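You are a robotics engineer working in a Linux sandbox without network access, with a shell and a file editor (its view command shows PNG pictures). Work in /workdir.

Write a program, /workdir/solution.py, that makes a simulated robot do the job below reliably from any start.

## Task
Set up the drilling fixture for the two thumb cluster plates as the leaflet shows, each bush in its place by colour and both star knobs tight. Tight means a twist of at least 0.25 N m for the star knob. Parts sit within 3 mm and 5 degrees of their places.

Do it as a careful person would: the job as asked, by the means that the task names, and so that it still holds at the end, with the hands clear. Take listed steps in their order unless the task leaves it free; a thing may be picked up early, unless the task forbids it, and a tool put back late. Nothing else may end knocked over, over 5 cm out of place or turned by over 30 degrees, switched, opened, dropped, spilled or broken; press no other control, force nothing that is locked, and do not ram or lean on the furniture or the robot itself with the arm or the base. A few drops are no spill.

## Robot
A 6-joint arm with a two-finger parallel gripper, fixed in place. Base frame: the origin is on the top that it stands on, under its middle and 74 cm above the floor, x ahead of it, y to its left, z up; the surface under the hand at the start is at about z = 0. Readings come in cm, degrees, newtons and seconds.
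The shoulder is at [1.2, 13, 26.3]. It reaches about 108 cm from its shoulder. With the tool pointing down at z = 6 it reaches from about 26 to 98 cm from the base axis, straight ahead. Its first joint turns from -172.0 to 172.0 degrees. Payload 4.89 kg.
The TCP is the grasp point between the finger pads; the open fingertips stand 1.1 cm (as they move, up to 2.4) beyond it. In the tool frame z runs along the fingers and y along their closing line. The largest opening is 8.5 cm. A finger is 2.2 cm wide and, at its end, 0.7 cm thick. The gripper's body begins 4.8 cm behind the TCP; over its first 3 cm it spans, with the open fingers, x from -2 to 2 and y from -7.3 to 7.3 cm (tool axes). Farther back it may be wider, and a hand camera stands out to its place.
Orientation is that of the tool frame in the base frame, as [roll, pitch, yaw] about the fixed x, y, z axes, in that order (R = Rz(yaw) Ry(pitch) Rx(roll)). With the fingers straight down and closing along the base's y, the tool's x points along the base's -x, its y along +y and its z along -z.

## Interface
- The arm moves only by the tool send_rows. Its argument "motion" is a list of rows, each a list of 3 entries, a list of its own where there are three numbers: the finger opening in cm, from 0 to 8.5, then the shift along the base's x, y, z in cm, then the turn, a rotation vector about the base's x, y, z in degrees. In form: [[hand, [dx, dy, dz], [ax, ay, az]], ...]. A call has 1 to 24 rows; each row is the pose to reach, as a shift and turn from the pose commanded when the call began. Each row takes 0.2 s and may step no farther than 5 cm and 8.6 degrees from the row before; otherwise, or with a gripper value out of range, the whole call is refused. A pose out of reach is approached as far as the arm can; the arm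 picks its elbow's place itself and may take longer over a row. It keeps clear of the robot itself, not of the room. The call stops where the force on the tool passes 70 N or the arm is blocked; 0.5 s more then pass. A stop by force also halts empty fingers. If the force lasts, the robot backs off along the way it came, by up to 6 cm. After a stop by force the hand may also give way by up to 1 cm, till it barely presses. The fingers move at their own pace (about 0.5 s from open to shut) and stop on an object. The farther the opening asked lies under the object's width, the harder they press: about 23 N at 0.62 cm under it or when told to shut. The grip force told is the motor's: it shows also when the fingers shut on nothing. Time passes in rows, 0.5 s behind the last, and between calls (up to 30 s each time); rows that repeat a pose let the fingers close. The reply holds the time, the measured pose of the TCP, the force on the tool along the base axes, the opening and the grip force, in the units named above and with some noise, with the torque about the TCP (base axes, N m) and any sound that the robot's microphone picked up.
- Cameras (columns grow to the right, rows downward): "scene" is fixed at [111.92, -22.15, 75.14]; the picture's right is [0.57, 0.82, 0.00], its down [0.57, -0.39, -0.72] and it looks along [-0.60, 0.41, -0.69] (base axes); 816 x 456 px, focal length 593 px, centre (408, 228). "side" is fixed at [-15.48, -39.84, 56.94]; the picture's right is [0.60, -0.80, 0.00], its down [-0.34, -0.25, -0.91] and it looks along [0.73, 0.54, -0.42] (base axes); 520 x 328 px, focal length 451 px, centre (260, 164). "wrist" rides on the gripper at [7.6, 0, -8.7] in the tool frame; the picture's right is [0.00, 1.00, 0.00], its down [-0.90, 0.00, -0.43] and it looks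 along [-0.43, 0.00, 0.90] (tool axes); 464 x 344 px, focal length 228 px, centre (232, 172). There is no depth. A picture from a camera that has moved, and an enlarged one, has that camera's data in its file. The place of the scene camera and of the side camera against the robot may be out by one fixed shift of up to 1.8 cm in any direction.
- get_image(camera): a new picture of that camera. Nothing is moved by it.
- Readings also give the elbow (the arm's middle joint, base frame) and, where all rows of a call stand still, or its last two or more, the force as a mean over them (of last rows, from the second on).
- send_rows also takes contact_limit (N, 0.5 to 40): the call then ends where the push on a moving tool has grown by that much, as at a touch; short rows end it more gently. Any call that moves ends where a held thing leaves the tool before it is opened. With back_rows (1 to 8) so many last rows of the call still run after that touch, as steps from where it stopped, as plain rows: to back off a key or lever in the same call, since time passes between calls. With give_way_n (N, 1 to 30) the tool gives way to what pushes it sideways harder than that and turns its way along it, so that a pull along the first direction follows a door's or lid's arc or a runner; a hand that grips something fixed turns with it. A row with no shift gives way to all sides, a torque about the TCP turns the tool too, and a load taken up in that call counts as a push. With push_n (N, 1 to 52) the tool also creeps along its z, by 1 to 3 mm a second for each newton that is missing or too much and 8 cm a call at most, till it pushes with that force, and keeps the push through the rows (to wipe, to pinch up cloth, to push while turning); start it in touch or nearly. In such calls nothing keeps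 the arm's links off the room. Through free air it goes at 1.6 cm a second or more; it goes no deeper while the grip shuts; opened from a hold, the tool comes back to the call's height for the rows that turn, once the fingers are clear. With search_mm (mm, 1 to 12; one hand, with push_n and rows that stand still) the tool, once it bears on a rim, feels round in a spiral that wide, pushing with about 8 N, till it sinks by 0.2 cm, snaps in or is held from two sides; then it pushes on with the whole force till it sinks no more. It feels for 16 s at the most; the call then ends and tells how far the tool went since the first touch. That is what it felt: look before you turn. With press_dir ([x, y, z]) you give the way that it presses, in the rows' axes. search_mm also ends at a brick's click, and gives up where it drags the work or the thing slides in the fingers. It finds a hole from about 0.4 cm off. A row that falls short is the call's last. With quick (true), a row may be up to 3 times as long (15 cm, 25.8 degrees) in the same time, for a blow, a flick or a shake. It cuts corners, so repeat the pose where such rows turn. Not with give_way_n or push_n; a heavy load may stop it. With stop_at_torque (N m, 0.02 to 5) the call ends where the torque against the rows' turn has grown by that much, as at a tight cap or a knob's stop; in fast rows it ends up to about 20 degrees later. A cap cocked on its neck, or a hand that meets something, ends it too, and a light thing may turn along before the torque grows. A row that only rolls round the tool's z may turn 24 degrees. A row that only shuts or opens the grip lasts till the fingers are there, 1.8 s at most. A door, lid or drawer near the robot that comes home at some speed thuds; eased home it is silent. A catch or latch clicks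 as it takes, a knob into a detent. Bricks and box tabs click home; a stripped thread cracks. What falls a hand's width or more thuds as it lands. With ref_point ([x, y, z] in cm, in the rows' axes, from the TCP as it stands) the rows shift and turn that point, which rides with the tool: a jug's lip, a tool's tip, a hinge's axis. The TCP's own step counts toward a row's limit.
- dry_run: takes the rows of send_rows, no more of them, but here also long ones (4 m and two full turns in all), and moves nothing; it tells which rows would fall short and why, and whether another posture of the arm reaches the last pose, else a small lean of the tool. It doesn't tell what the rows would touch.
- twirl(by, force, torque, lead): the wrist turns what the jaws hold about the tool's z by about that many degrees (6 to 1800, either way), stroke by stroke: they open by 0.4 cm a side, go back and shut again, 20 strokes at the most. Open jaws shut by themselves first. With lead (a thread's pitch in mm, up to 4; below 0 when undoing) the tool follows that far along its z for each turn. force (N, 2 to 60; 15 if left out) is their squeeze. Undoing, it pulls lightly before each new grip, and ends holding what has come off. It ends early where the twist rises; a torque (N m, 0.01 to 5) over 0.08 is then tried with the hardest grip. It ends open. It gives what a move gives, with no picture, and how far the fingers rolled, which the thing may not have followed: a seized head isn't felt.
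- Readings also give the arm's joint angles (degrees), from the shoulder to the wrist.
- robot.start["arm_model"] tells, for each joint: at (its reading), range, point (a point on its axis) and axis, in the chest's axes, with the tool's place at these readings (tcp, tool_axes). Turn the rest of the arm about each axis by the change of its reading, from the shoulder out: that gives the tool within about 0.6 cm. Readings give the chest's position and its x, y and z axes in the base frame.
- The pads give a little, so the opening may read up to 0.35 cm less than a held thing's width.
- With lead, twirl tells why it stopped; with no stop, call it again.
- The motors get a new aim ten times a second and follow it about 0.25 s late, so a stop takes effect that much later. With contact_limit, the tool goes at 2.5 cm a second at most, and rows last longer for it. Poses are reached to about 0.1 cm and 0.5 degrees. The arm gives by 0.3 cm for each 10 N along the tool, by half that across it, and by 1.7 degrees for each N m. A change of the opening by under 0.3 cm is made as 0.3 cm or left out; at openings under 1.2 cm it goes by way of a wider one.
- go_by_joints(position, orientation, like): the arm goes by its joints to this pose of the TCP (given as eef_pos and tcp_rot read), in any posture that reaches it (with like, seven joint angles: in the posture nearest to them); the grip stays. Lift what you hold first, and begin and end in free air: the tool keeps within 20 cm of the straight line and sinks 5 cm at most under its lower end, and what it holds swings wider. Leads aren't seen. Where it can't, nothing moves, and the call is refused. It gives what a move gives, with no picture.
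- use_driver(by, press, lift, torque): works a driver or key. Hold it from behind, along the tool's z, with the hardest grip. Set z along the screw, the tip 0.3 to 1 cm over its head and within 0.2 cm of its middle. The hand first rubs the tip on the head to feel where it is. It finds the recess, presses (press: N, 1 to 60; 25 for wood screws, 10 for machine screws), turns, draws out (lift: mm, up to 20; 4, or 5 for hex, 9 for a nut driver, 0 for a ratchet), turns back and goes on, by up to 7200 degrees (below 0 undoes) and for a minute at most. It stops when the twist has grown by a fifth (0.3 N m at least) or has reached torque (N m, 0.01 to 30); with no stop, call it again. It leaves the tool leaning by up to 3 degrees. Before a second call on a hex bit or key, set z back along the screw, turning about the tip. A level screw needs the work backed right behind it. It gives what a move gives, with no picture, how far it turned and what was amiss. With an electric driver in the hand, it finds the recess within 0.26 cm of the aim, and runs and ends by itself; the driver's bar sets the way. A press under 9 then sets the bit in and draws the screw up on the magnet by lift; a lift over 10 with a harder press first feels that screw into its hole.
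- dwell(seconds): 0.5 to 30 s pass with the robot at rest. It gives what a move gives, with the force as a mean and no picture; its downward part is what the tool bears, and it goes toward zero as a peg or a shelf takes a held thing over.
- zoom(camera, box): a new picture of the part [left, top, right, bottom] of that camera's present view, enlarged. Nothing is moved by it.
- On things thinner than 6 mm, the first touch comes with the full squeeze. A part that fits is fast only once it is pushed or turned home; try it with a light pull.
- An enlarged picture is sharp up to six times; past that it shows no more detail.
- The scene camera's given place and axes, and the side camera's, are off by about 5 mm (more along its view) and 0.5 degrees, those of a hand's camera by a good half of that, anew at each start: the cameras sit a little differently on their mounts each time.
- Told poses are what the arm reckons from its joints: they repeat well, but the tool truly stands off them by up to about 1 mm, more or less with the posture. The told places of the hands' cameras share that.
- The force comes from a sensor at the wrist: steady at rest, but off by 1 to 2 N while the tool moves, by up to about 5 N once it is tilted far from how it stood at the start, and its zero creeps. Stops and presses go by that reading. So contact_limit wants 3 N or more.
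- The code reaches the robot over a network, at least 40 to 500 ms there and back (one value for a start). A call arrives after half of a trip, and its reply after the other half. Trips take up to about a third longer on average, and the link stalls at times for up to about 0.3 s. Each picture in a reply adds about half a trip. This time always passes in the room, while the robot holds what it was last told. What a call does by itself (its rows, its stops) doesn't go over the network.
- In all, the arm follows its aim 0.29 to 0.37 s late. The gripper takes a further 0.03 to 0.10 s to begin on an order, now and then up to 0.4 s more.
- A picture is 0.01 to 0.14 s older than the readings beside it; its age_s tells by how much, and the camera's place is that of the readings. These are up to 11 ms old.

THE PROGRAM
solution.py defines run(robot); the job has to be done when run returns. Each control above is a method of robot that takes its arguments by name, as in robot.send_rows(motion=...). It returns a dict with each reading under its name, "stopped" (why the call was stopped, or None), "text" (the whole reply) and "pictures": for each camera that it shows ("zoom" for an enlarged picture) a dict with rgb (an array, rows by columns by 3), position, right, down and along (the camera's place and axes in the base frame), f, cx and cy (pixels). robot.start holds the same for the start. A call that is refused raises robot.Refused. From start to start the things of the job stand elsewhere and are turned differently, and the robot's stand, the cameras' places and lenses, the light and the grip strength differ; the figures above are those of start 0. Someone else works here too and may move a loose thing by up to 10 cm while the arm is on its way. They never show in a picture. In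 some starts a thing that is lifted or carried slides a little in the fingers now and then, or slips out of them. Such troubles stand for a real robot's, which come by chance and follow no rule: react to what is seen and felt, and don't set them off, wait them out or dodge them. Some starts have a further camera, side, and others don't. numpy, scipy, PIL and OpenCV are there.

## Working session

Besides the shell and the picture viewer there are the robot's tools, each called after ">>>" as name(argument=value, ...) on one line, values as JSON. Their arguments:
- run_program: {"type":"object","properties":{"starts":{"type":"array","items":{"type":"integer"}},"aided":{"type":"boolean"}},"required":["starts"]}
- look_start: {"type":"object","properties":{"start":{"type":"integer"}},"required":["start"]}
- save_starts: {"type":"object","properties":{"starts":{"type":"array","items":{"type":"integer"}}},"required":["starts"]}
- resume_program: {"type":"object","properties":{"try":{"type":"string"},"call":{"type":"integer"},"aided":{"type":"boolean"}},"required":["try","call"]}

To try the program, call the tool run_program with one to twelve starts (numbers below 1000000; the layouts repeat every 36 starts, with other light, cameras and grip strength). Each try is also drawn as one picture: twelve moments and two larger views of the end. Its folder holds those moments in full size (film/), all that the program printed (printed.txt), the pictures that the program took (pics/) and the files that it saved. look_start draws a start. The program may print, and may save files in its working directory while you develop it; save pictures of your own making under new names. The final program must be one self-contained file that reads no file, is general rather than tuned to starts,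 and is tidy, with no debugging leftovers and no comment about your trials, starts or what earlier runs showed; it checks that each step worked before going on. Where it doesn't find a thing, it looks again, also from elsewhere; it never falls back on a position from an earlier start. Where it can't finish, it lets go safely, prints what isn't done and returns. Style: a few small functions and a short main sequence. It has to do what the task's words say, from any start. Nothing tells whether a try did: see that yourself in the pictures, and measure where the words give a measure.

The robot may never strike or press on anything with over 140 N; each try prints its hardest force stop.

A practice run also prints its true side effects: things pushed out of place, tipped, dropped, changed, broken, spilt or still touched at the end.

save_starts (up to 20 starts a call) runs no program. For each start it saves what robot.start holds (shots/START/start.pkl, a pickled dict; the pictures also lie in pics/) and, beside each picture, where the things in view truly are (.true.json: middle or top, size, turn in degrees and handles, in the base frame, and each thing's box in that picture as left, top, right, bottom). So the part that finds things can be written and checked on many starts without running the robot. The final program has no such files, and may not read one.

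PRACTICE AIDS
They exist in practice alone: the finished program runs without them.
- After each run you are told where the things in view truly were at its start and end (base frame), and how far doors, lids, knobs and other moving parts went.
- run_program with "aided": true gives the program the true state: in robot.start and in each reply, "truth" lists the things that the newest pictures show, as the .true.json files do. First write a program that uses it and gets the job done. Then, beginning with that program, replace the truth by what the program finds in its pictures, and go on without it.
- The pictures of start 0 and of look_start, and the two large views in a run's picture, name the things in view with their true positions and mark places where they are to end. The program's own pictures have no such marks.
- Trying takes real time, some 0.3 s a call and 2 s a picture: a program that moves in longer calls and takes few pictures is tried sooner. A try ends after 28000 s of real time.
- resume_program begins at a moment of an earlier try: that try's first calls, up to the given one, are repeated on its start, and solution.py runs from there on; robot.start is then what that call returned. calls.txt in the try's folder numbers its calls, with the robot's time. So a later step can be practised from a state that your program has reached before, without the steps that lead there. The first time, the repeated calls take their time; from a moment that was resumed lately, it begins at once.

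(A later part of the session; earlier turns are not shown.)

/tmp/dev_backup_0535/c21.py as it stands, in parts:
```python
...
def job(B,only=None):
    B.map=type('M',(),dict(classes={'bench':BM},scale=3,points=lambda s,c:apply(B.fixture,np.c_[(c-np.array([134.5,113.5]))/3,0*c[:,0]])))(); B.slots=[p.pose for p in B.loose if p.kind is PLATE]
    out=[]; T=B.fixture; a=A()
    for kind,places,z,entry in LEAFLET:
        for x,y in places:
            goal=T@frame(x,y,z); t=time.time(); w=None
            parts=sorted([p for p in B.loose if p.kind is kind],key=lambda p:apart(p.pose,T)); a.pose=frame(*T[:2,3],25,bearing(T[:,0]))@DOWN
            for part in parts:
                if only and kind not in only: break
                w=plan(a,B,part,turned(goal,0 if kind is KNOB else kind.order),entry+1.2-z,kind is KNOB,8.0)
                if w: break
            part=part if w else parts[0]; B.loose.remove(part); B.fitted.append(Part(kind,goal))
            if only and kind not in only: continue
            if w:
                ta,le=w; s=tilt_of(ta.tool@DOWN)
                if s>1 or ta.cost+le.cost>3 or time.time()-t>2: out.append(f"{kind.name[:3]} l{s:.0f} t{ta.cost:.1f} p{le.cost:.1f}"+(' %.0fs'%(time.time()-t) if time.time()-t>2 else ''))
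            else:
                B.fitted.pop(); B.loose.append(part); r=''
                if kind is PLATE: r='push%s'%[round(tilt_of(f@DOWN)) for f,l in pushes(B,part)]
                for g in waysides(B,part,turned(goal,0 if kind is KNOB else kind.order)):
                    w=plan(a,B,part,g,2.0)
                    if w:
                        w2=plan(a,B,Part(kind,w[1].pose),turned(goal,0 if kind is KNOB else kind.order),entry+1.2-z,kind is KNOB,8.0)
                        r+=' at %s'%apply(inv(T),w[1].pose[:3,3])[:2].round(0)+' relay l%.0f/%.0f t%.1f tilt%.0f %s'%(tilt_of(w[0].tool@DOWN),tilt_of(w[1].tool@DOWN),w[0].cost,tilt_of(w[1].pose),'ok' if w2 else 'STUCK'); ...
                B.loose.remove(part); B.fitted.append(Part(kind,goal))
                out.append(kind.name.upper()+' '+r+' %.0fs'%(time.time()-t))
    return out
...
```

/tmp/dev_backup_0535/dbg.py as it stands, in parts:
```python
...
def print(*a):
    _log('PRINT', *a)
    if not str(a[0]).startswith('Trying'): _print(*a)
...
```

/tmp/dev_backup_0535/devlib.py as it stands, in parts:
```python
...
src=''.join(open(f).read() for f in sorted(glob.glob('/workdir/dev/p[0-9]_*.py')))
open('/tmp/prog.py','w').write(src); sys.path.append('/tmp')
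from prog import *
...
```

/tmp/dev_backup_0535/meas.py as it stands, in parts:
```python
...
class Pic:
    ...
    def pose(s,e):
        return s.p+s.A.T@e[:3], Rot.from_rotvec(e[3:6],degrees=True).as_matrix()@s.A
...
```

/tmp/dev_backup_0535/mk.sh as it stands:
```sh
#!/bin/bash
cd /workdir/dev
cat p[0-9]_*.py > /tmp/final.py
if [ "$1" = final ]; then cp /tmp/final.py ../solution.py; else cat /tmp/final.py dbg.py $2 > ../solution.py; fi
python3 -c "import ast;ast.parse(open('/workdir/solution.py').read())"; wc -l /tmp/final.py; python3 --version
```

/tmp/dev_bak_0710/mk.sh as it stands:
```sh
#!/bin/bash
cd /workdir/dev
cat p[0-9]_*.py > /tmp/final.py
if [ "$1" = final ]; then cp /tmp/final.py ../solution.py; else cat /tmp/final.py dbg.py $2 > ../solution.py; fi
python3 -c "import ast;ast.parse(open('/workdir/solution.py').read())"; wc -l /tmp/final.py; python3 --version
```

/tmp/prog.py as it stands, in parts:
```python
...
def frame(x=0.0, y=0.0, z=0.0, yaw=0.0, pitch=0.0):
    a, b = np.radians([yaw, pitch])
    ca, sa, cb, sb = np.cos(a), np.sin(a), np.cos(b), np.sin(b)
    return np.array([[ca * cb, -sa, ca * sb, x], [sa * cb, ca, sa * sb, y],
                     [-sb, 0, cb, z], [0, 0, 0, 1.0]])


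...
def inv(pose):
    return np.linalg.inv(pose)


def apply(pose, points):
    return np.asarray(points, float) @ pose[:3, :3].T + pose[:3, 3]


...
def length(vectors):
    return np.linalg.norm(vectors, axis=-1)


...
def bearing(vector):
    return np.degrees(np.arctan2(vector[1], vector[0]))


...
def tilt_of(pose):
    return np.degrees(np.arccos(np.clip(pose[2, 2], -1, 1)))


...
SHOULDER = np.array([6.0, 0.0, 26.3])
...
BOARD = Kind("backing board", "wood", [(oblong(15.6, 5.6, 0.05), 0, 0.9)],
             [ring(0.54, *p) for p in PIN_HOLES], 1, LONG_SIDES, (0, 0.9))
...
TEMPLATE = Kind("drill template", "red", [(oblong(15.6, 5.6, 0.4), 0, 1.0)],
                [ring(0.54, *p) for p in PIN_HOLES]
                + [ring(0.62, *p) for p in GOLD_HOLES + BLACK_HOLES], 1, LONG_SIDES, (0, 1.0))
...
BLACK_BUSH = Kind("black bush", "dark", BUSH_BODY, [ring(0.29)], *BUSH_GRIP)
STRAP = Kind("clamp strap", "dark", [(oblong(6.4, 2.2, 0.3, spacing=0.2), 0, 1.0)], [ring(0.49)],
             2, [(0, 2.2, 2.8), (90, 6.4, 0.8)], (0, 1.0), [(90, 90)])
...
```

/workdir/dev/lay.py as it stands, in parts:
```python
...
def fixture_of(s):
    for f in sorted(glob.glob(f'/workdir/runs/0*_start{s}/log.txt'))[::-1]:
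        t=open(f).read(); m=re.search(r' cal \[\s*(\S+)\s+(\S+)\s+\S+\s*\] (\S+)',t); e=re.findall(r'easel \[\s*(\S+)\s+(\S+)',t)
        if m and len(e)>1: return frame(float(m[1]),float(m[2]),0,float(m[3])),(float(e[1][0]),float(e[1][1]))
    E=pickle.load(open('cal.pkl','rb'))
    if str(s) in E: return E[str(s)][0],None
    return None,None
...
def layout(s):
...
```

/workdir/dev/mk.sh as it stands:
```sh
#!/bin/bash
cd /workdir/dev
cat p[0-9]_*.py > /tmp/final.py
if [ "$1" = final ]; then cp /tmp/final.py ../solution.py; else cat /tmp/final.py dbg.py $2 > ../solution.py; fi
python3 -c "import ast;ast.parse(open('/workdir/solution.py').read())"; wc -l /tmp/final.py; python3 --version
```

```bash
mkdir -p /tmp/old && cd /tmp/old && cp /workdir/dev/{c21.py,lay.py,devlib.py} . && sed -i "s#^src=.*#src=open('/workdir/dev/final_v1.txt').read()#; s#/tmp/prog.py#/tmp/old/prog.py#; s#sys.path.append('/tmp')#pass#" devlib.py && sed -i 's/ or time.time()-t>2:/:/' c21.py /workdir/dev/c21.py && (python3 c21.py 8 14 17 24 35 > /tmp/s1.txt &) ; cd /workdir/dev; python3 - <<'E'
from c21 import *
for s in (8,14,17,24,35):
    B=layout(s); T=B.fixture
    print(s,fixture_of(s)[1],[(p.kind.name[:7],apply(inv(T),p.middle)[:2].round(1).tolist(),round(bearing((inv(T)@p.pose)[:,0]))) for p in B.loose if p.kind in (TEMPLATE,BOARD,BLACK_BUSH,STRAP)])
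E
sleep 75; cat /tmp/s1.txt
```

```text
8 (-0.17, 20.17) [('backing', [-8.2, -11.7], 155), ('drill t', [21.1, 13.5], -164), ('black b', [19.0, 5.4], -169), ('black b', [32.1, -3.2], 0), ('clamp s', [34.9, -12.2], -109), ('clamp s', [32.1, 23.8], -77)]
14 (-5.17, 19.5) [('backing', [-3.8, -15.8], -14), ('drill t', [17.4, 12.1], -15), ('black b', [18.0, -9.5], -113), ('black b', [35.5, -3.0], 144), ('clamp s', [32.2, 25.5], 111), ('clamp s', [2.2, 12.5], -116)]
17 (-0.17, 19.83) [('backing', [-9.6, -13.2], 1), ('drill t', [2.7, 12.8], -2), ('black b', [4.8, -9.4], -98), ('black b', [35.5, -2.9], -66), ('clamp s', [5.3, -15.8], 175), ('clamp s', [26.3, 12.9], -140)]
24 (0.17, 20.17) [('backing', [-5.4, 12.7], -155), ('drill t', [15.9, 11.8], 149), ('black b', [18.4, -4.8], -121), ('black b', [32.4, -15.8], 135), ('clamp s', [30.7, 22.9], -149), ('clamp s', [24.0, 27.1], 100)]
35 None [('backing', [-11.5, 11.5], 3), ('drill t', [11.3, 11.4], -2), ('black b', [15.2, 4.8], -126), ('black b', [26.6, 9.7], -46), ('clamp s', [31.9, -16.8], -39), ('clamp s', [24.7, 27.2], -150)]
8 thu l12 t0.6 p1.8 | thu l18 t0.7 p2.3 | DRILL TEMPLATE  at [21. 14.] relay l0/0 t0.0 tilt0 STUCK 3s
14 BLACK BUSH  13s | cla l18 t0.9 p0.6
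17 thu l6 t0.3 p1.5 | BLACK BUSH  7s | STAR KNOB  at [  8. -16.] relay l6/6 t0.2 tilt0 ok 1s | STAR KNOB  at [ 13. -16.] relay l12/12 t0.5 tilt0 ok 1s
```

```bash
cd /workdir/dev; cat /tmp/s1.txt; python3 - <<'E'
from c21 import *
for s in (14,17):
    B=layout(s); T=B.fixture
    print(s,'rack',apply(inv(T),B.rack[:3,3]).round(1),bearing((inv(T)@B.rack)[:,0]))
    for p in B.loose:
        if p.kind.radius<1.5: print('  ',p.kind.name,apply(inv(B.rack),p.pose[:3,3]).round(1),round(tilt_of(p.pose)),round(length((p.middle-SHOULDER)[:2])))
E
```

```text
8 thu l12 t0.6 p1.8 | thu l18 t0.7 p2.3 | DRILL TEMPLATE  at [21. 14.] relay l0/0 t0.0 tilt0 STUCK 3s
14 BLACK BUSH  13s | cla l18 t0.9 p0.6
17 thu l6 t0.3 p1.5 | BLACK BUSH  7s | STAR KNOB  at [  8. -16.] relay l6/6 t0.2 tilt0 ok 1s | STAR KNOB  at [ 13. -16.] relay l12/12 t0.5 tilt0 ok 1s
14 rack [25.9 -1.   0. ] -0.01
   gold bush [-14.4  -8.4   0. ] 0 61
   black bush [-7.9 -8.5  0. ] 0 68
   black bush [10.3 -2.5 -0.1] 63 86
   gold bush [ -3.7 -14.6   0. ] 0 71
   locating pin [-6.   2.2  0.6] 0 72
   clamp washer [2.  2.2 2. ] 0 79
   locating pin [-2.   2.2  0.6] 0 76
   clamp washer [6.  2.2 2. ] 0 83
17 rack [25.9 -1.   0. ] -0.020000000000000004
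   gold bush [-13.3  -5.5   0. ] 0 69
   black bush [-21.1  -8.4   0. ] 0 60
   black bush [ 9.3 -1.1 -0.3] 63 92
   gold bush [0.7 6.7 0. ] 0 86
   locating pin [-6.   2.2  0.6] 0 78
   clamp washer [2.  2.2 2. ] 0 86
   locating pin [-2.   2.2  0.6] 0 82
   clamp washer [6.  2.2 2. ] 0 89
```

```bash
cd /workdir/dev; cat /tmp/s1.txt; pgrep -af c21; python3 - <<'E'
from c21 import *
for s in (35,):
    B=layout(s); T=B.fixture
    print(T[:3,3])
    import json
    for ex in (-3,-1,0,2):
        B=layout(s); B.easel=T@frame(ex,19.5); t=time.time(); print(ex,job(B,[STRAP]),time.time()-t,flush=True)
E
grep -c . /workdir/runs/035_start35/calls.txt; cat /workdir/runs/035_start35/printed.txt
```

```text
8 thu l12 t0.6 p1.8 | thu l18 t0.7 p2.3 | DRILL TEMPLATE  at [21. 14.] relay l0/0 t0.0 tilt0 STUCK 3s
14 BLACK BUSH  13s | cla l18 t0.9 p0.6
17 thu l6 t0.3 p1.5 | BLACK BUSH  7s | STAR KNOB  at [  8. -16.] relay l6/6 t0.2 tilt0 ok 1s | STAR KNOB  at [ 13. -16.] relay l12/12 t0.5 tilt0 ok 1s
24 BACKING BOARD  at [-5. 13.] relay l0/0 t0.0 tilt0 STUCK 3s | thu l24 t0.9 p2.8 | THUMB CLUSTER PLATE push[42, 42, 48, 48, 42, 42, 48, 48, 54, 42, 42, 48, 48, 54] 2s | gol l12 t0.7 p0.5 5s | CLAMP STRAP  at [22. 10.] relay l12/12 t1.3 tilt0 ok 4s
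[60.  23.5  0. ]
-3 ['CLAMP STRAP  73s'] 74.60492324829102
-1 ['CLAMP STRAP  19s'] 19.136229515075684
0 ['CLAMP STRAP  18s'] 18.86369228363037
2 ['CLAMP STRAP  17s'] 17.867764949798584
512
Trying again: a move was stopped (stopped in row 4: the held thing left the tool; the commanded pose is now the measured one).
```

```bash
cd /workdir/dev; pkill -f c21.py; ./mk.sh dev
```

```text
1699 /tmp/final.py
Python 3.13.15
```

>>> run_program(starts=[70,71,86,89,80,96,90,64])

```text
start 70: the program ran to its end; ended at 936 s after 487 calls; force stops 0; side effects: none; picture: runs/038_start70/film.png
truly, at the start (base frame, cm): backing board middle [44.6, 27.6, 0.5], turned -6.0 degrees; thumb cluster plate middle [24.9, 11.0, 1.6], turned 13.0 degrees; thumb cluster plate middle [22.6, 19.9, 1.6], turned 15.0 degrees; drill template middle [68.9, 29.9, 0.5], turned 0.0 degrees; wide drill bush middle [75.4, 24.1, 1.0], turned -106.0 degrees; narrow drill bush middle [67.7, -1.7, 1.0], turned -25.0 degrees; narrow drill bush middle [73.9, -5.3, 1.0], turned 24.0 degrees; wide drill bush middle [83.0, 15.3, 1.6], turned 0.0 degrees; locating pin middle [75.0, 19.7, 3.0], turned 0.0 degrees; clamp strap middle [61.9, 4.9, 0.5], turned 119.0 degrees; clamp washer middle [83.0, 19.7, 2.2], turned 0.0 degrees; locating pin middle [79.0, 19.7, 3.0], turned 0.0 degrees; clamp strap middle [86.0, 47.8, 0.5], turned -52.0 degrees; clamp washer middle [87.0, 19.7, 2.2], turned 0.0 degrees; star knob middle [82.2, 29.4, 1.3], turned 56.0 degrees; star knob middle [91.1, 29.0, 1.3], turned 50.0 degrees
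truly, at the end (base frame, cm): backing board middle [55.0, 18.6, 2.2], turned 0.0 degrees; thumb cluster plate middle [55.1, 18.5, 2.8], turned 0.0 degrees; thumb cluster plate middle [55.1, 18.5, 3.1], turned 0.0 degrees; drill template middle [55.0, 18.6, 3.8], turned 0.0 degrees; wide drill bush middle [51.5, 17.3, 4.3], turned 163.0 degrees; narrow drill bush middle [53.6, 19.9, 4.3], turned 5.0 degrees; narrow drill bush middle [55.8, 17.3, 4.3], turned 130.0 degrees; wide drill bush middle [58.0, 19.9, 4.3], turned -45.0 degrees; locating pin middle [49.4, 19.9, 2.8], turned 15.0 degrees; clamp strap middle [64.9, 18.5, 4.8], turned -180.0 degrees; clamp washer middle [45.2, 18.5, 5.5], turned 2.0 degrees; locating pin middle [60.4, 17.2, 2.8], turned 0.0 degrees; clamp strap middle [45.2, 18.6, 4.8], turned 0.0 degrees; clamp washer middle [64.8, 18.4, 5.5], turned 1.0 degrees; star knob middle [45.2, 18.5, 7.0], turned -12.0 degrees; star knob middle [64.8, 18.5, 7.0], turned -10.0 degrees
t=936 retries=0 hunts=0 rss=231MB

start 71: the program ran to its end; ended at 1130 s after 499 calls; force stops 0; side effects: none; picture: runs/038_start71/film.png
truly, at the start (base frame, cm): backing board middle [48.4, 35.0, 0.5], turned 3.0 degrees; thumb cluster plate middle [31.0, 15.1, 1.6], turned 7.0 degrees; thumb cluster plate middle [29.6, 24.2, 1.6], turned 9.0 degrees; drill template middle [71.2, 34.9, 0.5], turned -2.0 degrees; wide drill bush middle [67.0, 3.9, 1.0], turned 178.0 degrees; narrow drill bush middle [75.1, 28.3, 1.0], turned -126.0 degrees; narrow drill bush middle [86.5, 33.2, 1.0], turned -46.0 degrees; wide drill bush middle [78.9, 12.3, 1.0], turned 94.0 degrees; locating pin middle [81.3, 25.1, 3.0], turned 1.0 degrees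; clamp strap middle [91.7, 6.7, 0.5], turned -39.0 degrees; clamp washer middle [89.3, 25.2, 2.2], turned 1.0 degrees; locating pin middle [85.3, 25.2, 3.0], turned 1.0 degrees; clamp strap middle [84.6, 50.7, 0.5], turned -150.0 degrees; clamp washer middle [93.3, 25.3, 2.2], turned 1.0 degrees; star knob middle [85.2, 38.5, 1.3], turned -5.0 degrees; star knob middle [94.8, 45.7, 1.3], turned 63.0 degrees
truly, at the end (base frame, cm): backing board middle [59.9, 23.5, 2.3], turned 0.0 degrees; thumb cluster plate middle [59.9, 23.6, 2.9], turned 0.0 degrees; thumb cluster plate middle [59.9, 23.5, 3.1], turned 0.0 degrees; drill template middle [59.9, 23.6, 3.8], turned 0.0 degrees; wide drill bush middle [56.3, 22.3, 4.3], turned 178.0 degrees; narrow drill bush middle [58.5, 24.9, 4.3], turned -125.0 degrees; narrow drill bush middle [60.7, 22.3, 4.3], turned 3.0 degrees; wide drill bush middle [62.9, 24.9, 4.3], turned 94.0 degrees; locating pin middle [54.3, 24.9, 2.8], turned -1.0 degrees; clamp strap middle [50.1, 23.5, 4.8], turned 0.0 degrees; locating pin middle [65.3, 22.2, 2.8], turned 15.0 degrees; clamp strap middle [69.6, 23.5, 4.8], turned -180.0 degrees; clamp washer middle [69.7, 23.5, 5.5], turned 0.0 degrees; star knob middle [50.1, 23.5, 7.0], turned -59.0 degrees; star knob middle [69.7, 23.5, 7.0], turned 6.0 degrees; bush stand middle [87.3, 23.0, 1.2], turned 1.0 degrees
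t=1130 retries=1 hunts=1 rss=286MB

start 86: the program ran to its end; ended at 1029 s after 535 calls; force stops 0; side effects: none; picture: runs/038_start86/film.png
truly, at the start (base frame, cm): backing board middle [51.3, 2.7, 0.5], turned -14.0 degrees; thumb cluster plate middle [27.5, 20.6, 1.6], turned 7.0 degrees; thumb cluster plate middle [26.2, 29.7, 1.6], turned 9.0 degrees; drill template middle [72.5, 30.6, 0.5], turned -15.0 degrees; wide drill bush middle [66.6, 9.1, 1.0], turned -121.0 degrees; narrow drill bush middle [73.1, 9.0, 1.0], turned -113.0 degrees; narrow drill bush middle [90.6, 15.5, 0.9], turned 144.0 degrees; wide drill bush middle [77.3, 2.9, 1.0], turned -96.0 degrees; locating pin middle [75.0, 19.7, 3.0], turned 0.0 degrees; clamp strap middle [87.3, 44.0, 0.5], turned 111.0 degrees; clamp washer middle [83.0, 19.7, 2.2], turned 0.0 degrees; locating pin middle [79.0, 19.7, 3.0], turned 0.0 degrees; clamp strap middle [57.3, 31.0, 0.5], turned -116.0 degrees; clamp washer middle [87.0, 19.7, 2.2], turned 0.0 degrees; star knob middle [89.4, 26.3, 1.3], turned -16.0 degrees; star knob middle [81.0, 41.8, 1.3], turned 21.0 degrees
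truly, at the end (base frame, cm): backing board middle [55.0, 18.5, 2.3], turned 0.0 degrees; thumb cluster plate middle [55.0, 18.5, 2.8], turned 0.0 degrees; thumb cluster plate middle [55.0, 18.5, 3.1], turned 0.0 degrees; drill template middle [55.0, 18.5, 3.8], turned 0.0 degrees; wide drill bush middle [51.5, 17.3, 4.3], turned -135.0 degrees; narrow drill bush middle [53.6, 19.9, 4.3], turned -92.0 degrees; narrow drill bush middle [55.8, 17.3, 4.3], turned -105.0 degrees; wide drill bush middle [58.0, 19.8, 4.3], turned -80.0 degrees; locating pin middle [49.4, 19.9, 2.8], turned 15.0 degrees; clamp strap middle [64.8, 18.4, 4.8], turned -180.0 degrees; clamp washer middle [45.1, 18.5, 5.5], turned 0.0 degrees; locating pin middle [60.4, 17.2, 2.8], turned 0.0 degrees; clamp strap middle [45.2, 18.5, 4.8], turned 180.0 degrees; clamp washer middle [64.8, 18.4, 5.5], turned 1.0 degrees; star knob middle [64.8, 18.5, 7.0], turned -69.0 degrees; star knob middle [45.2, 18.5, 7.0], turned -42.0 degrees
t=1029 retries=1 hunts=2 rss=286MB

start 89: the program ran to its end; ended at 1213 s after 557 calls; force stops 0; side effects: none; picture: runs/038_start89/film.png
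truly, at the start (base frame, cm): backing board middle [50.4, 10.3, 0.5], turned 1.0 degrees; thumb cluster plate middle [29.1, 15.8, 1.6], turned -24.0 degrees; thumb cluster plate middle [32.7, 24.3, 1.6], turned -22.0 degrees; drill template middle [62.6, 36.3, 0.5], turned -2.0 degrees; wide drill bush middle [72.6, 17.0, 1.0], turned -74.0 degrees; narrow drill bush middle [64.8, 14.1, 1.0], turned -98.0 degrees; narrow drill bush middle [95.5, 20.6, 0.9], turned -66.0 degrees; wide drill bush middle [86.6, 29.2, 1.0], turned -134.0 degrees; locating pin middle [79.9, 24.7, 3.0], turned 0.0 degrees; clamp strap middle [65.3, 7.7, 0.5], turned 175.0 degrees; clamp washer middle [87.9, 24.7, 2.2], turned 0.0 degrees; locating pin middle [83.9, 24.7, 3.0], turned 0.0 degrees; clamp strap middle [86.2, 36.4, 0.5], turned -140.0 degrees; clamp washer middle [91.9, 24.7, 2.2], turned 0.0 degrees; star knob middle [95.5, 34.4, 1.3], turned 24.0 degrees; star knob middle [88.2, 44.5, 1.3], turned 107.0 degrees
truly, at the end (base frame, cm): backing board middle [59.9, 23.5, 2.3], turned 0.0 degrees; thumb cluster plate middle [59.9, 23.5, 3.1], turned 0.0 degrees; thumb cluster plate middle [59.9, 23.5, 2.9], turned 0.0 degrees; drill template middle [59.9, 23.5, 3.8], turned 0.0 degrees; wide drill bush middle [56.3, 22.3, 4.3], turned -180.0 degrees; narrow drill bush middle [58.5, 24.8, 4.3], turned -82.0 degrees; narrow drill bush middle [60.7, 22.3, 4.3], turned 44.0 degrees; wide drill bush middle [62.9, 24.8, 4.3], turned 150.0 degrees; locating pin middle [54.3, 24.9, 2.8], turned 0.0 degrees; clamp strap middle [50.1, 23.6, 4.8], turned 180.0 degrees; clamp washer middle [50.1, 23.5, 5.5], turned 15.0 degrees; locating pin middle [65.3, 22.2, 2.8], turned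 0.0 degrees; clamp strap middle [69.7, 23.5, 4.8], turned 180.0 degrees; clamp washer middle [69.6, 23.5, 5.5], turned 15.0 degrees; star knob middle [69.7, 23.5, 7.0], turned 4.0 degrees; star knob middle [50.1, 23.5, 7.0], turned 62.0 degrees
t=1213 retries=1 hunts=3 rss=293MB

start 80: the program ran to its end; ended at 966 s after 496 calls; force stops 0; side effects: none; picture: runs/038_start80/film.png
truly, at the start (base frame, cm): backing board middle [37.9, -28.2, 0.5], turned 110.0 degrees; thumb cluster plate middle [26.5, -14.4, 1.6], turned -7.0 degrees; thumb cluster plate middle [27.4, -5.3, 1.6], turned -5.0 degrees; drill template middle [76.4, -31.1, 0.5], turned 151.0 degrees; wide drill bush middle [52.7, -41.2, 1.0], turned 109.0 degrees; narrow drill bush middle [69.2, -35.4, 1.0], turned 146.0 degrees; narrow drill bush middle [72.4, -50.7, 1.6], turned -45.0 degrees; wide drill bush middle [58.0, -48.4, 1.0], turned 175.0 degrees; locating pin middle [67.0, -39.1, 3.0], turned -45.0 degrees; clamp strap middle [68.0, -59.0, 0.5], turned -154.0 degrees; clamp washer middle [72.6, -44.7, 2.2], turned -45.0 degrees; locating pin middle [69.8, -41.9, 3.0], turned -45.0 degrees; clamp strap middle [91.5, -31.6, 0.5], turned -122.0 degrees; clamp washer middle [75.5, -47.6, 2.2], turned -45.0 degrees; star knob middle [82.4, -44.5, 1.3], turned -60.0 degrees; star knob middle [87.2, -38.6, 1.3], turned -39.0 degrees
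truly, at the end (base frame, cm): backing board middle [52.0, -25.8, 2.2], turned -45.0 degrees; thumb cluster plate middle [52.0, -25.8, 2.8], turned -45.0 degrees; thumb cluster plate middle [52.0, -25.8, 3.1], turned -45.0 degrees; drill template middle [52.0, -25.9, 3.8], turned -45.0 degrees; wide drill bush middle [48.5, -24.2, 4.3], turned 108.0 degrees; narrow drill bush middle [51.9, -24.0, 4.3], turned -123.0 degrees; narrow drill bush middle [51.7, -27.4, 4.3], turned -89.0 degrees; wide drill bush middle [55.1, -27.1, 4.3], turned -172.0 degrees; locating pin middle [49.0, -20.8, 2.8], turned -45.0 degrees; clamp strap middle [45.1, -18.9, 4.8], turned 135.0 degrees; locating pin middle [54.9, -30.5, 2.8], turned -45.0 degrees; clamp strap middle [58.8, -32.7, 4.8], turned 135.0 degrees; clamp washer middle [58.8, -32.7, 5.5], turned -45.0 degrees; star knob middle [45.1, -18.9, 7.0], turned -125.0 degrees; star knob middle [58.9, -32.7, 7.0], turned -86.0 degrees; bush stand middle [69.7, -44.9, 1.2], turned -45.0 degrees
t=966 retries=1 hunts=1 rss=296MB

start 96: the program ran to its end; ended at 1234 s after 623 calls; force stops 1, the hardest at 70 N; side effects: none; picture: runs/038_start96/film.png
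truly, at the start (base frame, cm): backing board middle [36.1, -34.7, 0.5], turned 115.0 degrees; thumb cluster plate middle [18.4, -9.3, 1.6], turned -107.0 degrees; thumb cluster plate middle [27.2, -11.8, 1.6], turned -105.0 degrees; drill template middle [35.3, -56.0, 0.5], turned 59.0 degrees; wide drill bush middle [23.6, -65.3, 1.0], turned 94.0 degrees; narrow drill bush middle [18.7, -58.5, 1.0], turned 149.0 degrees; narrow drill bush middle [7.7, -72.5, 1.0], turned 45.0 degrees; wide drill bush middle [-0.8, -56.0, 1.0], turned -28.0 degrees; locating pin middle [10.8, -48.7, 3.0], turned -85.0 degrees; clamp strap middle [46.4, -70.8, 0.5], turned 121.0 degrees; clamp washer middle [11.5, -56.7, 2.2], turned -85.0 degrees; locating pin middle [11.2, -52.7, 3.0], turned -85.0 degrees; clamp strap middle [50.5, -64.1, 0.5], turned 10.0 degrees; clamp washer middle [11.9, -60.7, 2.2], turned -85.0 degrees; star knob middle [26.6, -71.5, 1.3], turned -118.0 degrees; star knob middle [39.2, -73.8, 1.3], turned 71.0 degrees
truly, at the end (base frame, cm): backing board middle [23.5, -40.1, 2.3], turned -90.0 degrees; thumb cluster plate middle [23.5, -40.0, 3.1], turned -90.0 degrees; thumb cluster plate middle [23.5, -40.0, 2.8], turned -90.0 degrees; drill template middle [23.5, -40.0, 3.8], turned -90.0 degrees; wide drill bush middle [22.3, -36.4, 4.3], turned 78.0 degrees; narrow drill bush middle [24.8, -38.6, 4.3], turned 164.0 degrees; narrow drill bush middle [22.3, -40.8, 4.3], turned 151.0 degrees; wide drill bush middle [24.9, -43.0, 4.3], turned -59.0 degrees; locating pin middle [24.9, -34.4, 2.8], turned -61.0 degrees; clamp strap middle [23.4, -49.8, 4.8], turned 90.0 degrees; clamp washer middle [23.5, -30.3, 5.5], turned -57.0 degrees; locating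 pin middle [22.2, -45.4, 2.8], turned -77.0 degrees; clamp strap middle [23.5, -30.3, 4.8], turned -90.0 degrees; clamp washer middle [23.5, -49.8, 5.5], turned -84.0 degrees; star knob middle [23.5, -30.2, 7.0], turned -138.0 degrees; star knob middle [23.5, -49.8, 7.0], turned 19.0 degrees
t=1234 retries=4 hunts=5 rss=289MB

start 90: the program ran to its end; ended at 943 s after 454 calls; force stops 0; side effects: none; picture: runs/038_start90/film.png
truly, at the start (base frame, cm): backing board middle [33.1, -37.4, 0.5], turned 152.0 degrees; thumb cluster plate middle [33.1, -9.0, 1.6], turned -51.0 degrees; thumb cluster plate middle [40.2, -3.1, 1.6], turned -49.0 degrees; drill template middle [65.8, -24.5, 0.5], turned -56.0 degrees; wide drill bush middle [49.4, -40.4, 1.0], turned -102.0 degrees; narrow drill bush middle [48.6, -48.8, 1.0], turned 62.0 degrees; narrow drill bush middle [57.3, -45.2, 1.0], turned 95.0 degrees; wide drill bush middle [69.9, -48.1, 1.6], turned -46.0 degrees; locating pin middle [67.5, -39.3, 3.0], turned -46.0 degrees; clamp strap middle [83.4, -33.6, 0.5], turned -73.0 degrees; clamp washer middle [73.1, -45.0, 2.2], turned -46.0 degrees; locating pin middle [70.3, -42.1, 3.0], turned -46.0 degrees; clamp strap middle [90.8, -24.0, 0.5], turned -96.0 degrees; clamp washer middle [75.9, -47.9, 2.2], turned -46.0 degrees; star knob middle [84.1, -44.7, 1.3], turned -39.0 degrees; star knob middle [79.2, -38.7, 1.3], turned -68.0 degrees
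truly, at the end (base frame, cm): backing board middle [52.0, -25.8, 2.2], turned -45.0 degrees; thumb cluster plate middle [51.9, -25.8, 2.8], turned -45.0 degrees; thumb cluster plate middle [52.0, -25.8, 3.1], turned -45.0 degrees; drill template middle [52.0, -25.8, 3.8], turned -46.0 degrees; wide drill bush middle [48.5, -24.2, 4.3], turned -104.0 degrees; narrow drill bush middle [51.6, -27.3, 4.3], turned -13.0 degrees; narrow drill bush middle [51.9, -23.9, 4.3], turned 109.0 degrees; wide drill bush middle [55.0, -27.0, 4.3], turned -2.0 degrees; locating pin middle [49.0, -20.9, 2.8], turned -45.0 degrees; clamp strap middle [45.1, -18.9, 4.8], turned -45.0 degrees; clamp washer middle [45.1, -18.9, 5.5], turned -46.0 degrees; locating pin middle [54.9, -30.5, 2.8], turned -45.0 degrees; clamp strap middle [59.0, -32.7, 4.8], turned 135.0 degrees; clamp washer middle [58.9, -32.7, 5.5], turned -45.0 degrees; star knob middle [58.9, -32.7, 7.0], turned -86.0 degrees; star knob middle [45.0, -18.9, 7.0], turned -133.0 degrees
t=943 retries=0 hunts=0 rss=205MB

start 64: the program ran to its end; ended at 739 s after 420 calls; force stops 0; side effects: none; picture: runs/038_start64/film.png
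truly, at the start (base frame, cm): backing board middle [42.7, 37.7, 0.5], turned -178.0 degrees; thumb cluster plate middle [35.0, 17.5, 1.6], turned 5.0 degrees; thumb cluster plate middle [34.1, 26.6, 1.6], turned 7.0 degrees; drill template middle [67.6, 36.4, 0.5], turned -5.0 degrees; wide drill bush middle [66.9, 9.4, 1.0], turned -126.0 degrees; narrow drill bush middle [74.9, 30.3, 1.0], turned -3.0 degrees; narrow drill bush middle [91.9, 20.3, 1.6], turned 0.0 degrees; wide drill bush middle [79.2, 8.3, 1.0], turned -46.0 degrees; locating pin middle [79.9, 24.7, 3.0], turned 0.0 degrees; clamp strap middle [94.1, 45.3, 0.5], turned -69.0 degrees; clamp washer middle [87.9, 24.7, 2.2], turned 0.0 degrees; locating pin middle [83.9, 24.7, 3.0], turned 0.0 degrees; clamp strap middle [82.8, 37.5, 0.5], turned 107.0 degrees; clamp washer middle [91.9, 24.7, 2.2], turned 0.0 degrees; star knob middle [91.0, 34.9, 1.3], turned 102.0 degrees; star knob middle [97.9, 36.4, 1.3], turned -128.0 degrees
truly, at the end (base frame, cm): backing board middle [59.9, 23.5, 2.3], turned 0.0 degrees; thumb cluster plate middle [59.9, 23.6, 2.9], turned 0.0 degrees; thumb cluster plate middle [61.0, 14.3, 0.2], turned -2.0 degrees; drill template middle [67.6, 36.4, 0.5], turned -5.0 degrees; wide drill bush middle [66.9, 9.4, 1.0], turned -126.0 degrees; narrow drill bush middle [74.9, 30.3, 1.0], turned -3.0 degrees; narrow drill bush middle [91.9, 20.3, 1.6], turned 0.0 degrees; wide drill bush middle [79.2, 8.3, 1.0], turned -46.0 degrees; locating pin middle [54.3, 24.9, 2.8], turned 1.0 degrees; clamp strap middle [94.1, 45.3, 0.5], turned -69.0 degrees; clamp washer middle [87.9, 24.7, 2.2], turned 0.0 degrees; locating pin middle [65.3, 22.2, 2.8], turned 5.0 degrees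; clamp strap middle [82.8, 37.5, 0.5], turned 107.0 degrees; clamp washer middle [91.9, 24.7, 2.2], turned 0.0 degrees; star knob middle [91.0, 34.9, 1.3], turned 102.0 degrees; star knob middle [97.9, 36.4, 1.3], turned -128.0 degrees
Stopped: no thumb cluster plate was found that can be taken. Not fitted: thumb cluster plate, drill template, gold bush, gold bush, black bush, black bush, clamp strap, clamp strap, clamp washer, clamp washer, star knob, star knob.
t=739 retries=1 hunts=13 rss=313MB
```

```bash
cd /workdir; wc -l runs/038_start64/log.txt; cut -c1-220 runs/038_start64/log.txt | sed -n 1,400p | grep -n -i "trying\|plan\|hunt\|search\|left the\|locate\|handy" | head -80; cat dev/dbg.py
```

```text
134 runs/038_start64/log.txt
24:  61.8 c48     plan locating pin [19.96  1.23  0.6 ] tilt 0 to [-5.6  1.4  0.4] 0 cpu 1.0 dry 0 slant 0/0 tool [ 0. -0.  5.] take 0.0/2.20 leave 0.0/2.20
37:  98.1 c73     plan locating pin [24.03  1.24  0.6 ] tilt 0 to [ 5.4 -1.3  0.4] 0 cpu 0.4 dry 0 slant 0/0 tool [0. 0. 5.] take 0.0/2.20 leave 0.0/2.20
46: 137.9 c98     plan backing board [-17.15  14.16   0.  ] tilt 0 to [0.  0.  1.8] 0 cpu 0.8 dry 0 slant 0/0 tool [0.   0.   2.19] take 0.5/6.80 leave 0.0/6.80
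55: 179.9 c124    plan thumb cluster plate [-24.88  -6.02   1.4 ] tilt 0 to [0.  0.  2.7] 0 cpu 0.5 dry 0 slant 0/0 tool [0.  0.  1.7] take 0.0/6.80 leave 1.1/6.80
64: 213.9 c149    plan thumb cluster plate [-25.85   3.09   1.4 ] tilt 0 to [0. 0. 3.] 0 cpu 0.3 dry 0 slant 0/0 tool [0.  0.  1.7] take 0.1/6.80 leave 1.1/6.80
67: 233.0 c160      send_rows {} | stopped in row 9: the held thing left the tool; the commanded pose is now the measured one [ 0.04  0.05 13.17] [ 0.3 -0.1 -0.3] w 0.0 []
68: 233.0 c160  PRINT Trying again: a move was stopped (stopped in row 9: the held thing left the tool; the commanded pose is now the measured one).
70: 252.0 c176    HUNT thumb cluster plate at [0.08 0.   2.  ] cpu 12 ('mid', array([60.99, 14.23,  0.07]), 'fx', array([ 1.1 , -9.29,  0.07]), 'tilt 0 share 0.99') truth []
71: 252.0 c176    plan thumb cluster plate [ 1.1  -9.29 -0.08] tilt 0 to [0. 0. 3.] 0 cpu 0.6 dry 0 None
73: 252.0 c176    plan thumb cluster plate [ 1.1  -9.29 -0.08] tilt 0 to [ -6.83 -15.83   0.  ] 0 cpu 1.0 dry 0 None
74: 252.0 c176    plan thumb cluster plate [ 1.1  -9.29 -0.08] tilt 0 to [ -2.17 -22.5    0.  ] 0 cpu 1.1 dry 0 None
75: 252.0 c176    plan thumb cluster plate [ 1.1  -9.29 -0.08] tilt 0 to [-13.83 -19.83   0.  ] 0 cpu 1.0 dry 0 None
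76: 252.0 c176    plan thumb cluster plate [ 1.1  -9.29 -0.08] tilt 0 to [  6.83 -26.17   0.  ] 0 cpu 1.0 dry 0 None
77: 252.0 c176    plan thumb cluster plate [ 1.1  -9.29 -0.08] tilt 0 to [0. 0. 3.] 0 cpu 1.0 dry 0 None
81: 309.7 c205    plan thumb cluster plate [ 1.09 -9.25  0.  ] tilt 0 to [0. 0. 3.] 0 cpu 0.6 dry 0 None
83: 309.7 c205    plan thumb cluster plate [ 1.09 -9.25  0.  ] tilt 0 to [ -2.17 -23.17   0.  ] 0 cpu 0.9 dry 0 None
84: 309.7 c205    plan thumb cluster plate [ 1.09 -9.25  0.  ] tilt 0 to [-10.17 -22.5    0.  ] 0 cpu 0.9 dry 0 None
85: 309.7 c205    plan thumb cluster plate [ 1.09 -9.25  0.  ] tilt 0 to [  6.5  -26.17   0.  ] 0 cpu 0.9 dry 0 None
86: 309.7 c205    plan thumb cluster plate [ 1.09 -9.25  0.  ] tilt 0 to [ -0.17 -31.17   0.  ] 0 cpu 0.9 dry 0 None
87: 309.7 c205    plan thumb cluster plate [ 1.09 -9.25  0.  ] tilt 0 to [0. 0. 3.] 0 cpu 1.0 dry 0 None
88: 333.4 c217    HUNT thumb cluster plate at [-38.06   8.67   2.  ] cpu 10 ('mid', array([14.1 , 44.12,  0.77]), 'fx', array([-45.82,  20.57,   0.77]), 'tilt 60 share 0.54') truth []
89: 333.4 c217    plan thumb cluster plate [-45.82  20.44   0.69] tilt 60 to [0. 0. 3.] 0 cpu 0.1 dry 0 None
91: 333.4 c217    plan thumb cluster plate [-45.82  20.44   0.69] tilt 60 to [-45.82  20.57   0.  ] 0 cpu 0.1 dry 0 None
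92: 333.4 c217    plan thumb cluster plate [-45.82  20.44   0.69] tilt 60 to [-31.83  18.5    0.  ] 0 cpu 0.1 dry 0 None
93: 333.4 c217    plan thumb cluster plate [-45.82  20.44   0.69] tilt 60 to [-31.17  27.83   0.  ] 0 cpu 0.1 dry 0 None
94: 333.4 c217    plan thumb cluster plate [-45.82  20.44   0.69] tilt 60 to [-14.5  -20.17   0.  ] 0 cpu 0.1 dry 0 None
95: 333.4 c217    plan thumb cluster plate [-45.82  20.44   0.69] tilt 60 to [ -6.17 -22.83   0.  ] 0 cpu 0.1 dry 0 None
96: 333.4 c217    plan thumb cluster plate [-45.82  20.44   0.69] tilt 60 to [0. 0. 3.] 0 cpu 0.1 dry 0 None
97: 361.6 c229    HUNT thumb cluster plate at [-25.39  -1.69   2.  ] cpu 12 None truth []
98: 387.9 c240    HUNT thumb cluster plate at [26.03 -1.01  2.  ] cpu 13 None truth []
103: 433.3 c265    plan thumb cluster plate [ 1.09 -9.26  0.  ] tilt 0 to [0. 0. 3.] 0 cpu 0.6 dry 0 None
105: 433.3 c265    plan thumb cluster plate [ 1.09 -9.26  0.  ] tilt 0 to [ -4.83 -16.5    0.  ] 0 cpu 0.9 dry 0 None
106: 433.3 c265    plan thumb cluster plate [ 1.09 -9.26  0.  ] tilt 0 to [ -0.17 -24.17   0.  ] 0 cpu 1.0 dry 0 None
107: 433.3 c265    plan thumb cluster plate [ 1.09 -9.26  0.  ] tilt 0 to [-12.5  -19.17   0.  ] 0 cpu 0.9 dry 0 None
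108: 433.3 c265    plan thumb cluster plate [ 1.09 -9.26  0.  ] tilt 0 to [  8.5  -26.17   0.  ] 0 cpu 0.9 dry 0 None
109: 433.3 c265    plan thumb cluster plate [ 1.09 -9.26  0.  ] tilt 0 to [0. 0. 3.] 0 cpu 0.9 dry 0 None
114: 465.5 c295    HUNT thumb cluster plate at [-38.6    6.58   2.  ] cpu 10 None truth []
115: 489.5 c307    HUNT thumb cluster plate at [-25.28  -1.4    2.  ] cpu 12 None truth []
116: 515.9 c318    HUNT thumb cluster plate at [26.17 -1.    2.  ] cpu 14 None truth []
117: 543.4 c329    HUNT thumb cluster plate at [-8.  0.  2.] cpu 12 None truth []
118: 570.3 c341    HUNT thumb cluster plate at [8. 0. 2.] cpu 12 None truth []
119: 596.3 c353    HUNT thumb cluster plate at [26.  0.  2.] cpu 14 None truth []
124: 647.9 c382    plan thumb cluster plate [ 1.09 -9.25  0.  ] tilt 0 to [0. 0. 3.] 0 cpu 0.6 dry 17 None
126: 647.9 c382    plan thumb cluster plate [ 1.09 -9.25  0.  ] tilt 0 to [ -4.83 -16.83   0.  ] 0 cpu 0.9 dry 0 None
127: 647.9 c382    plan thumb cluster plate [ 1.09 -9.25  0.  ] tilt 0 to [  0.5  -24.17   0.  ] 0 cpu 0.9 dry 0 None
128: 647.9 c382    plan thumb cluster plate [ 1.09 -9.25  0.  ] tilt 0 to [-13.5 -19.5   0. ] 0 cpu 0.9 dry 0 None
129: 647.9 c382    plan thumb cluster plate [ 1.09 -9.25  0.  ] tilt 0 to [ -7.5  -24.83   0.  ] 0 cpu 0.9 dry 0 None
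130: 647.9 c382    plan thumb cluster plate [ 1.09 -9.25  0.  ] tilt 0 to [0. 0. 3.] 0 cpu 0.9 dry 0 None
131: 672.9 c396    HUNT thumb cluster plate at [-37.57   6.46   2.  ] cpu 9 None truth []
132: 696.1 c408    HUNT thumb cluster plate at [-25.49  -1.74   2.  ] cpu 13 None truth []
133: 723.2 c419    HUNT thumb cluster plate at [25.87 -1.    2.  ] cpu 14 None truth []


# ================================================================ DEV ONLY
import pickle as _pk, time as _tm, traceback as _tb
np.set_printoptions(precision=2, suppress=True, linewidth=200)
_T0 = _tm.time(); _L = []; _T = []; _F = []; _S = {}
def _log(*a):
    _L.append("%6.1f c%-4d " % (_S.get('t', 0), _S.get('n', 0)) + " ".join(str(x) for x in a))
def _fx(p):
    b = _S.get('bench')
    return (inv(b.fixture) @ p)[:3, 3] if b else p[:3, 3]
class _Robot:
    def __init__(s, r): s._r = r; s.start = r.start; s.Refused = r.Refused
    def __getattr__(s, name):
        f = getattr(s._r, name)
        def g(**k):
            if _tm.time() - _T0 > _S.get('wall', 4200) or _S.get('t', 0) > _S.get('sim', 2400): raise RuntimeError('dev guard')
            rep = f(**k); _S['n'] = _S.get('n', 0) + 1
            if 'time_s' in rep: _S['t'] = rep['time_s']
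            if 'truth' in rep and name == 'zoom': _S['truth'] = rep['truth']; _T.append((_S['n'], rep['truth']))
            extra = {a: b for a, b in k.items() if a not in ('motion', 'camera', 'box')}
            if name == 'dry_run':
                if 'fall short' in rep['text']: _S['dry'] = _S.get('dry', 0) + 1; _S['drytext'] = rep['text']; _S.get('verbose') and _log('    DRY', rep['text'][:600].replace('\n', ' '), np.round([[*m[1], *m[2]] for m in k['motion']], 0).tolist())
            elif name != 'zoom' and (rep.get('stopped') or name != 'send_rows' or 'search_mm' in k or 'push_n' in k or 'out of reach' in rep['text'] or 'sound' in rep['text'] or 'heard' in rep['text']):
                t = rep['text']; _log('   ', name, extra, '|', t[t.find('chest axes') + 64:][:230].replace('\n', ' '), _fx(frame(*rep['eef_pos'])), np.array(rep['wrist_force']), 'w', rep['gripper_width'], [(a, b) for a, b in rep.items() if 'sound' in a or 'hear' in a])
            return rep
        return g
def _wrap(name, after):
    f = globals()[name]
    def g(*a, **k):
        t = _tm.process_time()
        r = f(*a, **k); after(r, a, _tm.process_time() - t); return r
    globals()[name] = g
import sys as _sys
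def _fit(r, a, dt):
    who = _sys._getframe(2).f_code.co_name
    if who == '<genexpr>': who = _sys._getframe(3).f_code.co_name
    if who in ('identify', '<listcomp>', 'find_rack', 'refine'): return
    d = r[0] @ inv(a[1]); m = apply(a[1], a[0].middle)
    _log('    fit', who, a[0].name, 'share %.2f' % r[1], 'd', apply(d, m) - m, 'rot', turn_of(d))
    _F.append(dict(who=who, n=_S['n'], kind=a[0].name, guess=a[1], pose=r[0], share=r[1],
                   pics=[dict(jpg=cv2.imencode('.png', p.rgb.astype(np.uint8))[1], focal=p.focal, centre=p.centre, told=p.told, camera=p.camera, opening=p.opening) for p in a[2][:1]]))
_wrap('fit', _fit)
_wrap('plan', lambda r, a, dt: _log('  plan', a[2].kind.name, _fx(a[2].pose), 'tilt %.0f' % tilt_of(a[2].pose), 'to', _fx(a[3][0]), '%.0f' % tilt_of(a[3][0]), 'cpu %.1f dry %d' % (dt, _S.pop('dry', 0)), None if r is None else 'slant %.0f/%.0f tool %s take %.1f/%.2f leave %.1f/%.2f' % (tilt_of(r[0].tool @ DOWN), tilt_of(r[1].tool @ DOWN), (inv(r[0].pose) @ r[0].tool)[:3, 3], r[0].cost, r[0].opening, r[1].cost, r[1].opening)))
_wrap('go_to', lambda r, a, dt: (not r or dt > 3) and _log('    go_to', r, _fx(a[2]), 'cpu %.1f' % dt, _S.get('drytext', '')[:150]))
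_wrap('slide_along_stand', lambda r, a, dt: _log('  slide', r))
_H = []
def _pic(p): return dict(jpg=cv2.imencode('.png', p.rgb.astype(np.uint8))[1], focal=p.focal, centre=p.centre, told=p.told, camera=p.camera, opening=p.opening)
_search = Bench.search
def _srch(b, kind, point, pictures):
    t = _tm.process_time(); r = _search(b, kind, point, pictures)
    tr = [x for x in _S.get('truth', []) if x['name'].split()[-1] == kind.name.split()[-1]]
    _log('  HUNT', kind.name, 'at', _fx(frame(*point)), 'cpu %.0f' % (_tm.process_time() - t), None if r is None else ('mid', r.middle, 'fx', _fx(frame(*r.middle)), 'tilt %.0f share %.2f' % (tilt_of(r.pose), r.share)), 'truth', [(x['centre'], x['tilt']) for x in tr])
    _H.append(dict(n=_S['n'], kind=kind.name, point=point, pics=[_pic(p) for p in pictures], colour=b.camera.bench, fixture=b.fixture, easel=b.easel, rack=b.rack, slots=list(b.slots),
                   loose=[(p.kind.name, p.pose) for p in b.loose], fitted=[(p.kind.name, p.pose) for p in b.fitted], truth=tr, found=r and r.pose))
    return r
Bench.search = _srch
_wrap('lower', lambda r, a, dt: _log('    lower missing %.2f' % r, 'w %.2f' % a[0].width))
_wrap('look_near', lambda r, a, dt: _log('  near', [(p.kind.name, _fx(p.pose).round(1).tolist(), round(float(p.share), 2)) for p in r]))
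_wrap('take_stock', lambda r, a, dt: (_S.update(bench=a[0]), _log('stock', len(a[0].loose), [(p.kind.name, _fx(p.pose).round(1).tolist()) for p in a[0].loose], 'easel', _fx(a[0].easel))))
_wrap('calibrate', lambda r, a, dt: _log('cal', a[1].fixture[:3, 3], bearing(a[1].fixture[:, 0]).round(2), a[1].camera.error[:3, 3], turn_of(a[1].camera.error)))
_wrap('do_step', lambda r, a, dt: _log('DONE', a[2].name))
_print = print
def print(*a):
    _log('PRINT', *a)
    if not str(a[0]).startswith('Trying'): _print(*a)
_run = run
def run(robot):
    try:
        _run(_Robot(robot))
    except Exception:
        _log(_tb.format_exc()); _print(_tb.format_exc()[-900:])
    finally:
        open('log.txt', 'w').write("\n".join(_L) + "\n")
        b = _S.get('bench')
        _pk.dump(dict(truth=_T, fits=_F, hunts=_H, fixture=b.fixture if b else None), open('fits.pkl', 'wb'))
        import resource
        _print('t=%.0f retries=%d hunts=%d rss=%dMB' % (_S.get('t', 0), sum('Trying' in l for l in _L), len(_H), resource.getrusage(resource.RUSAGE_SELF).ru_maxrss / 1024))
```

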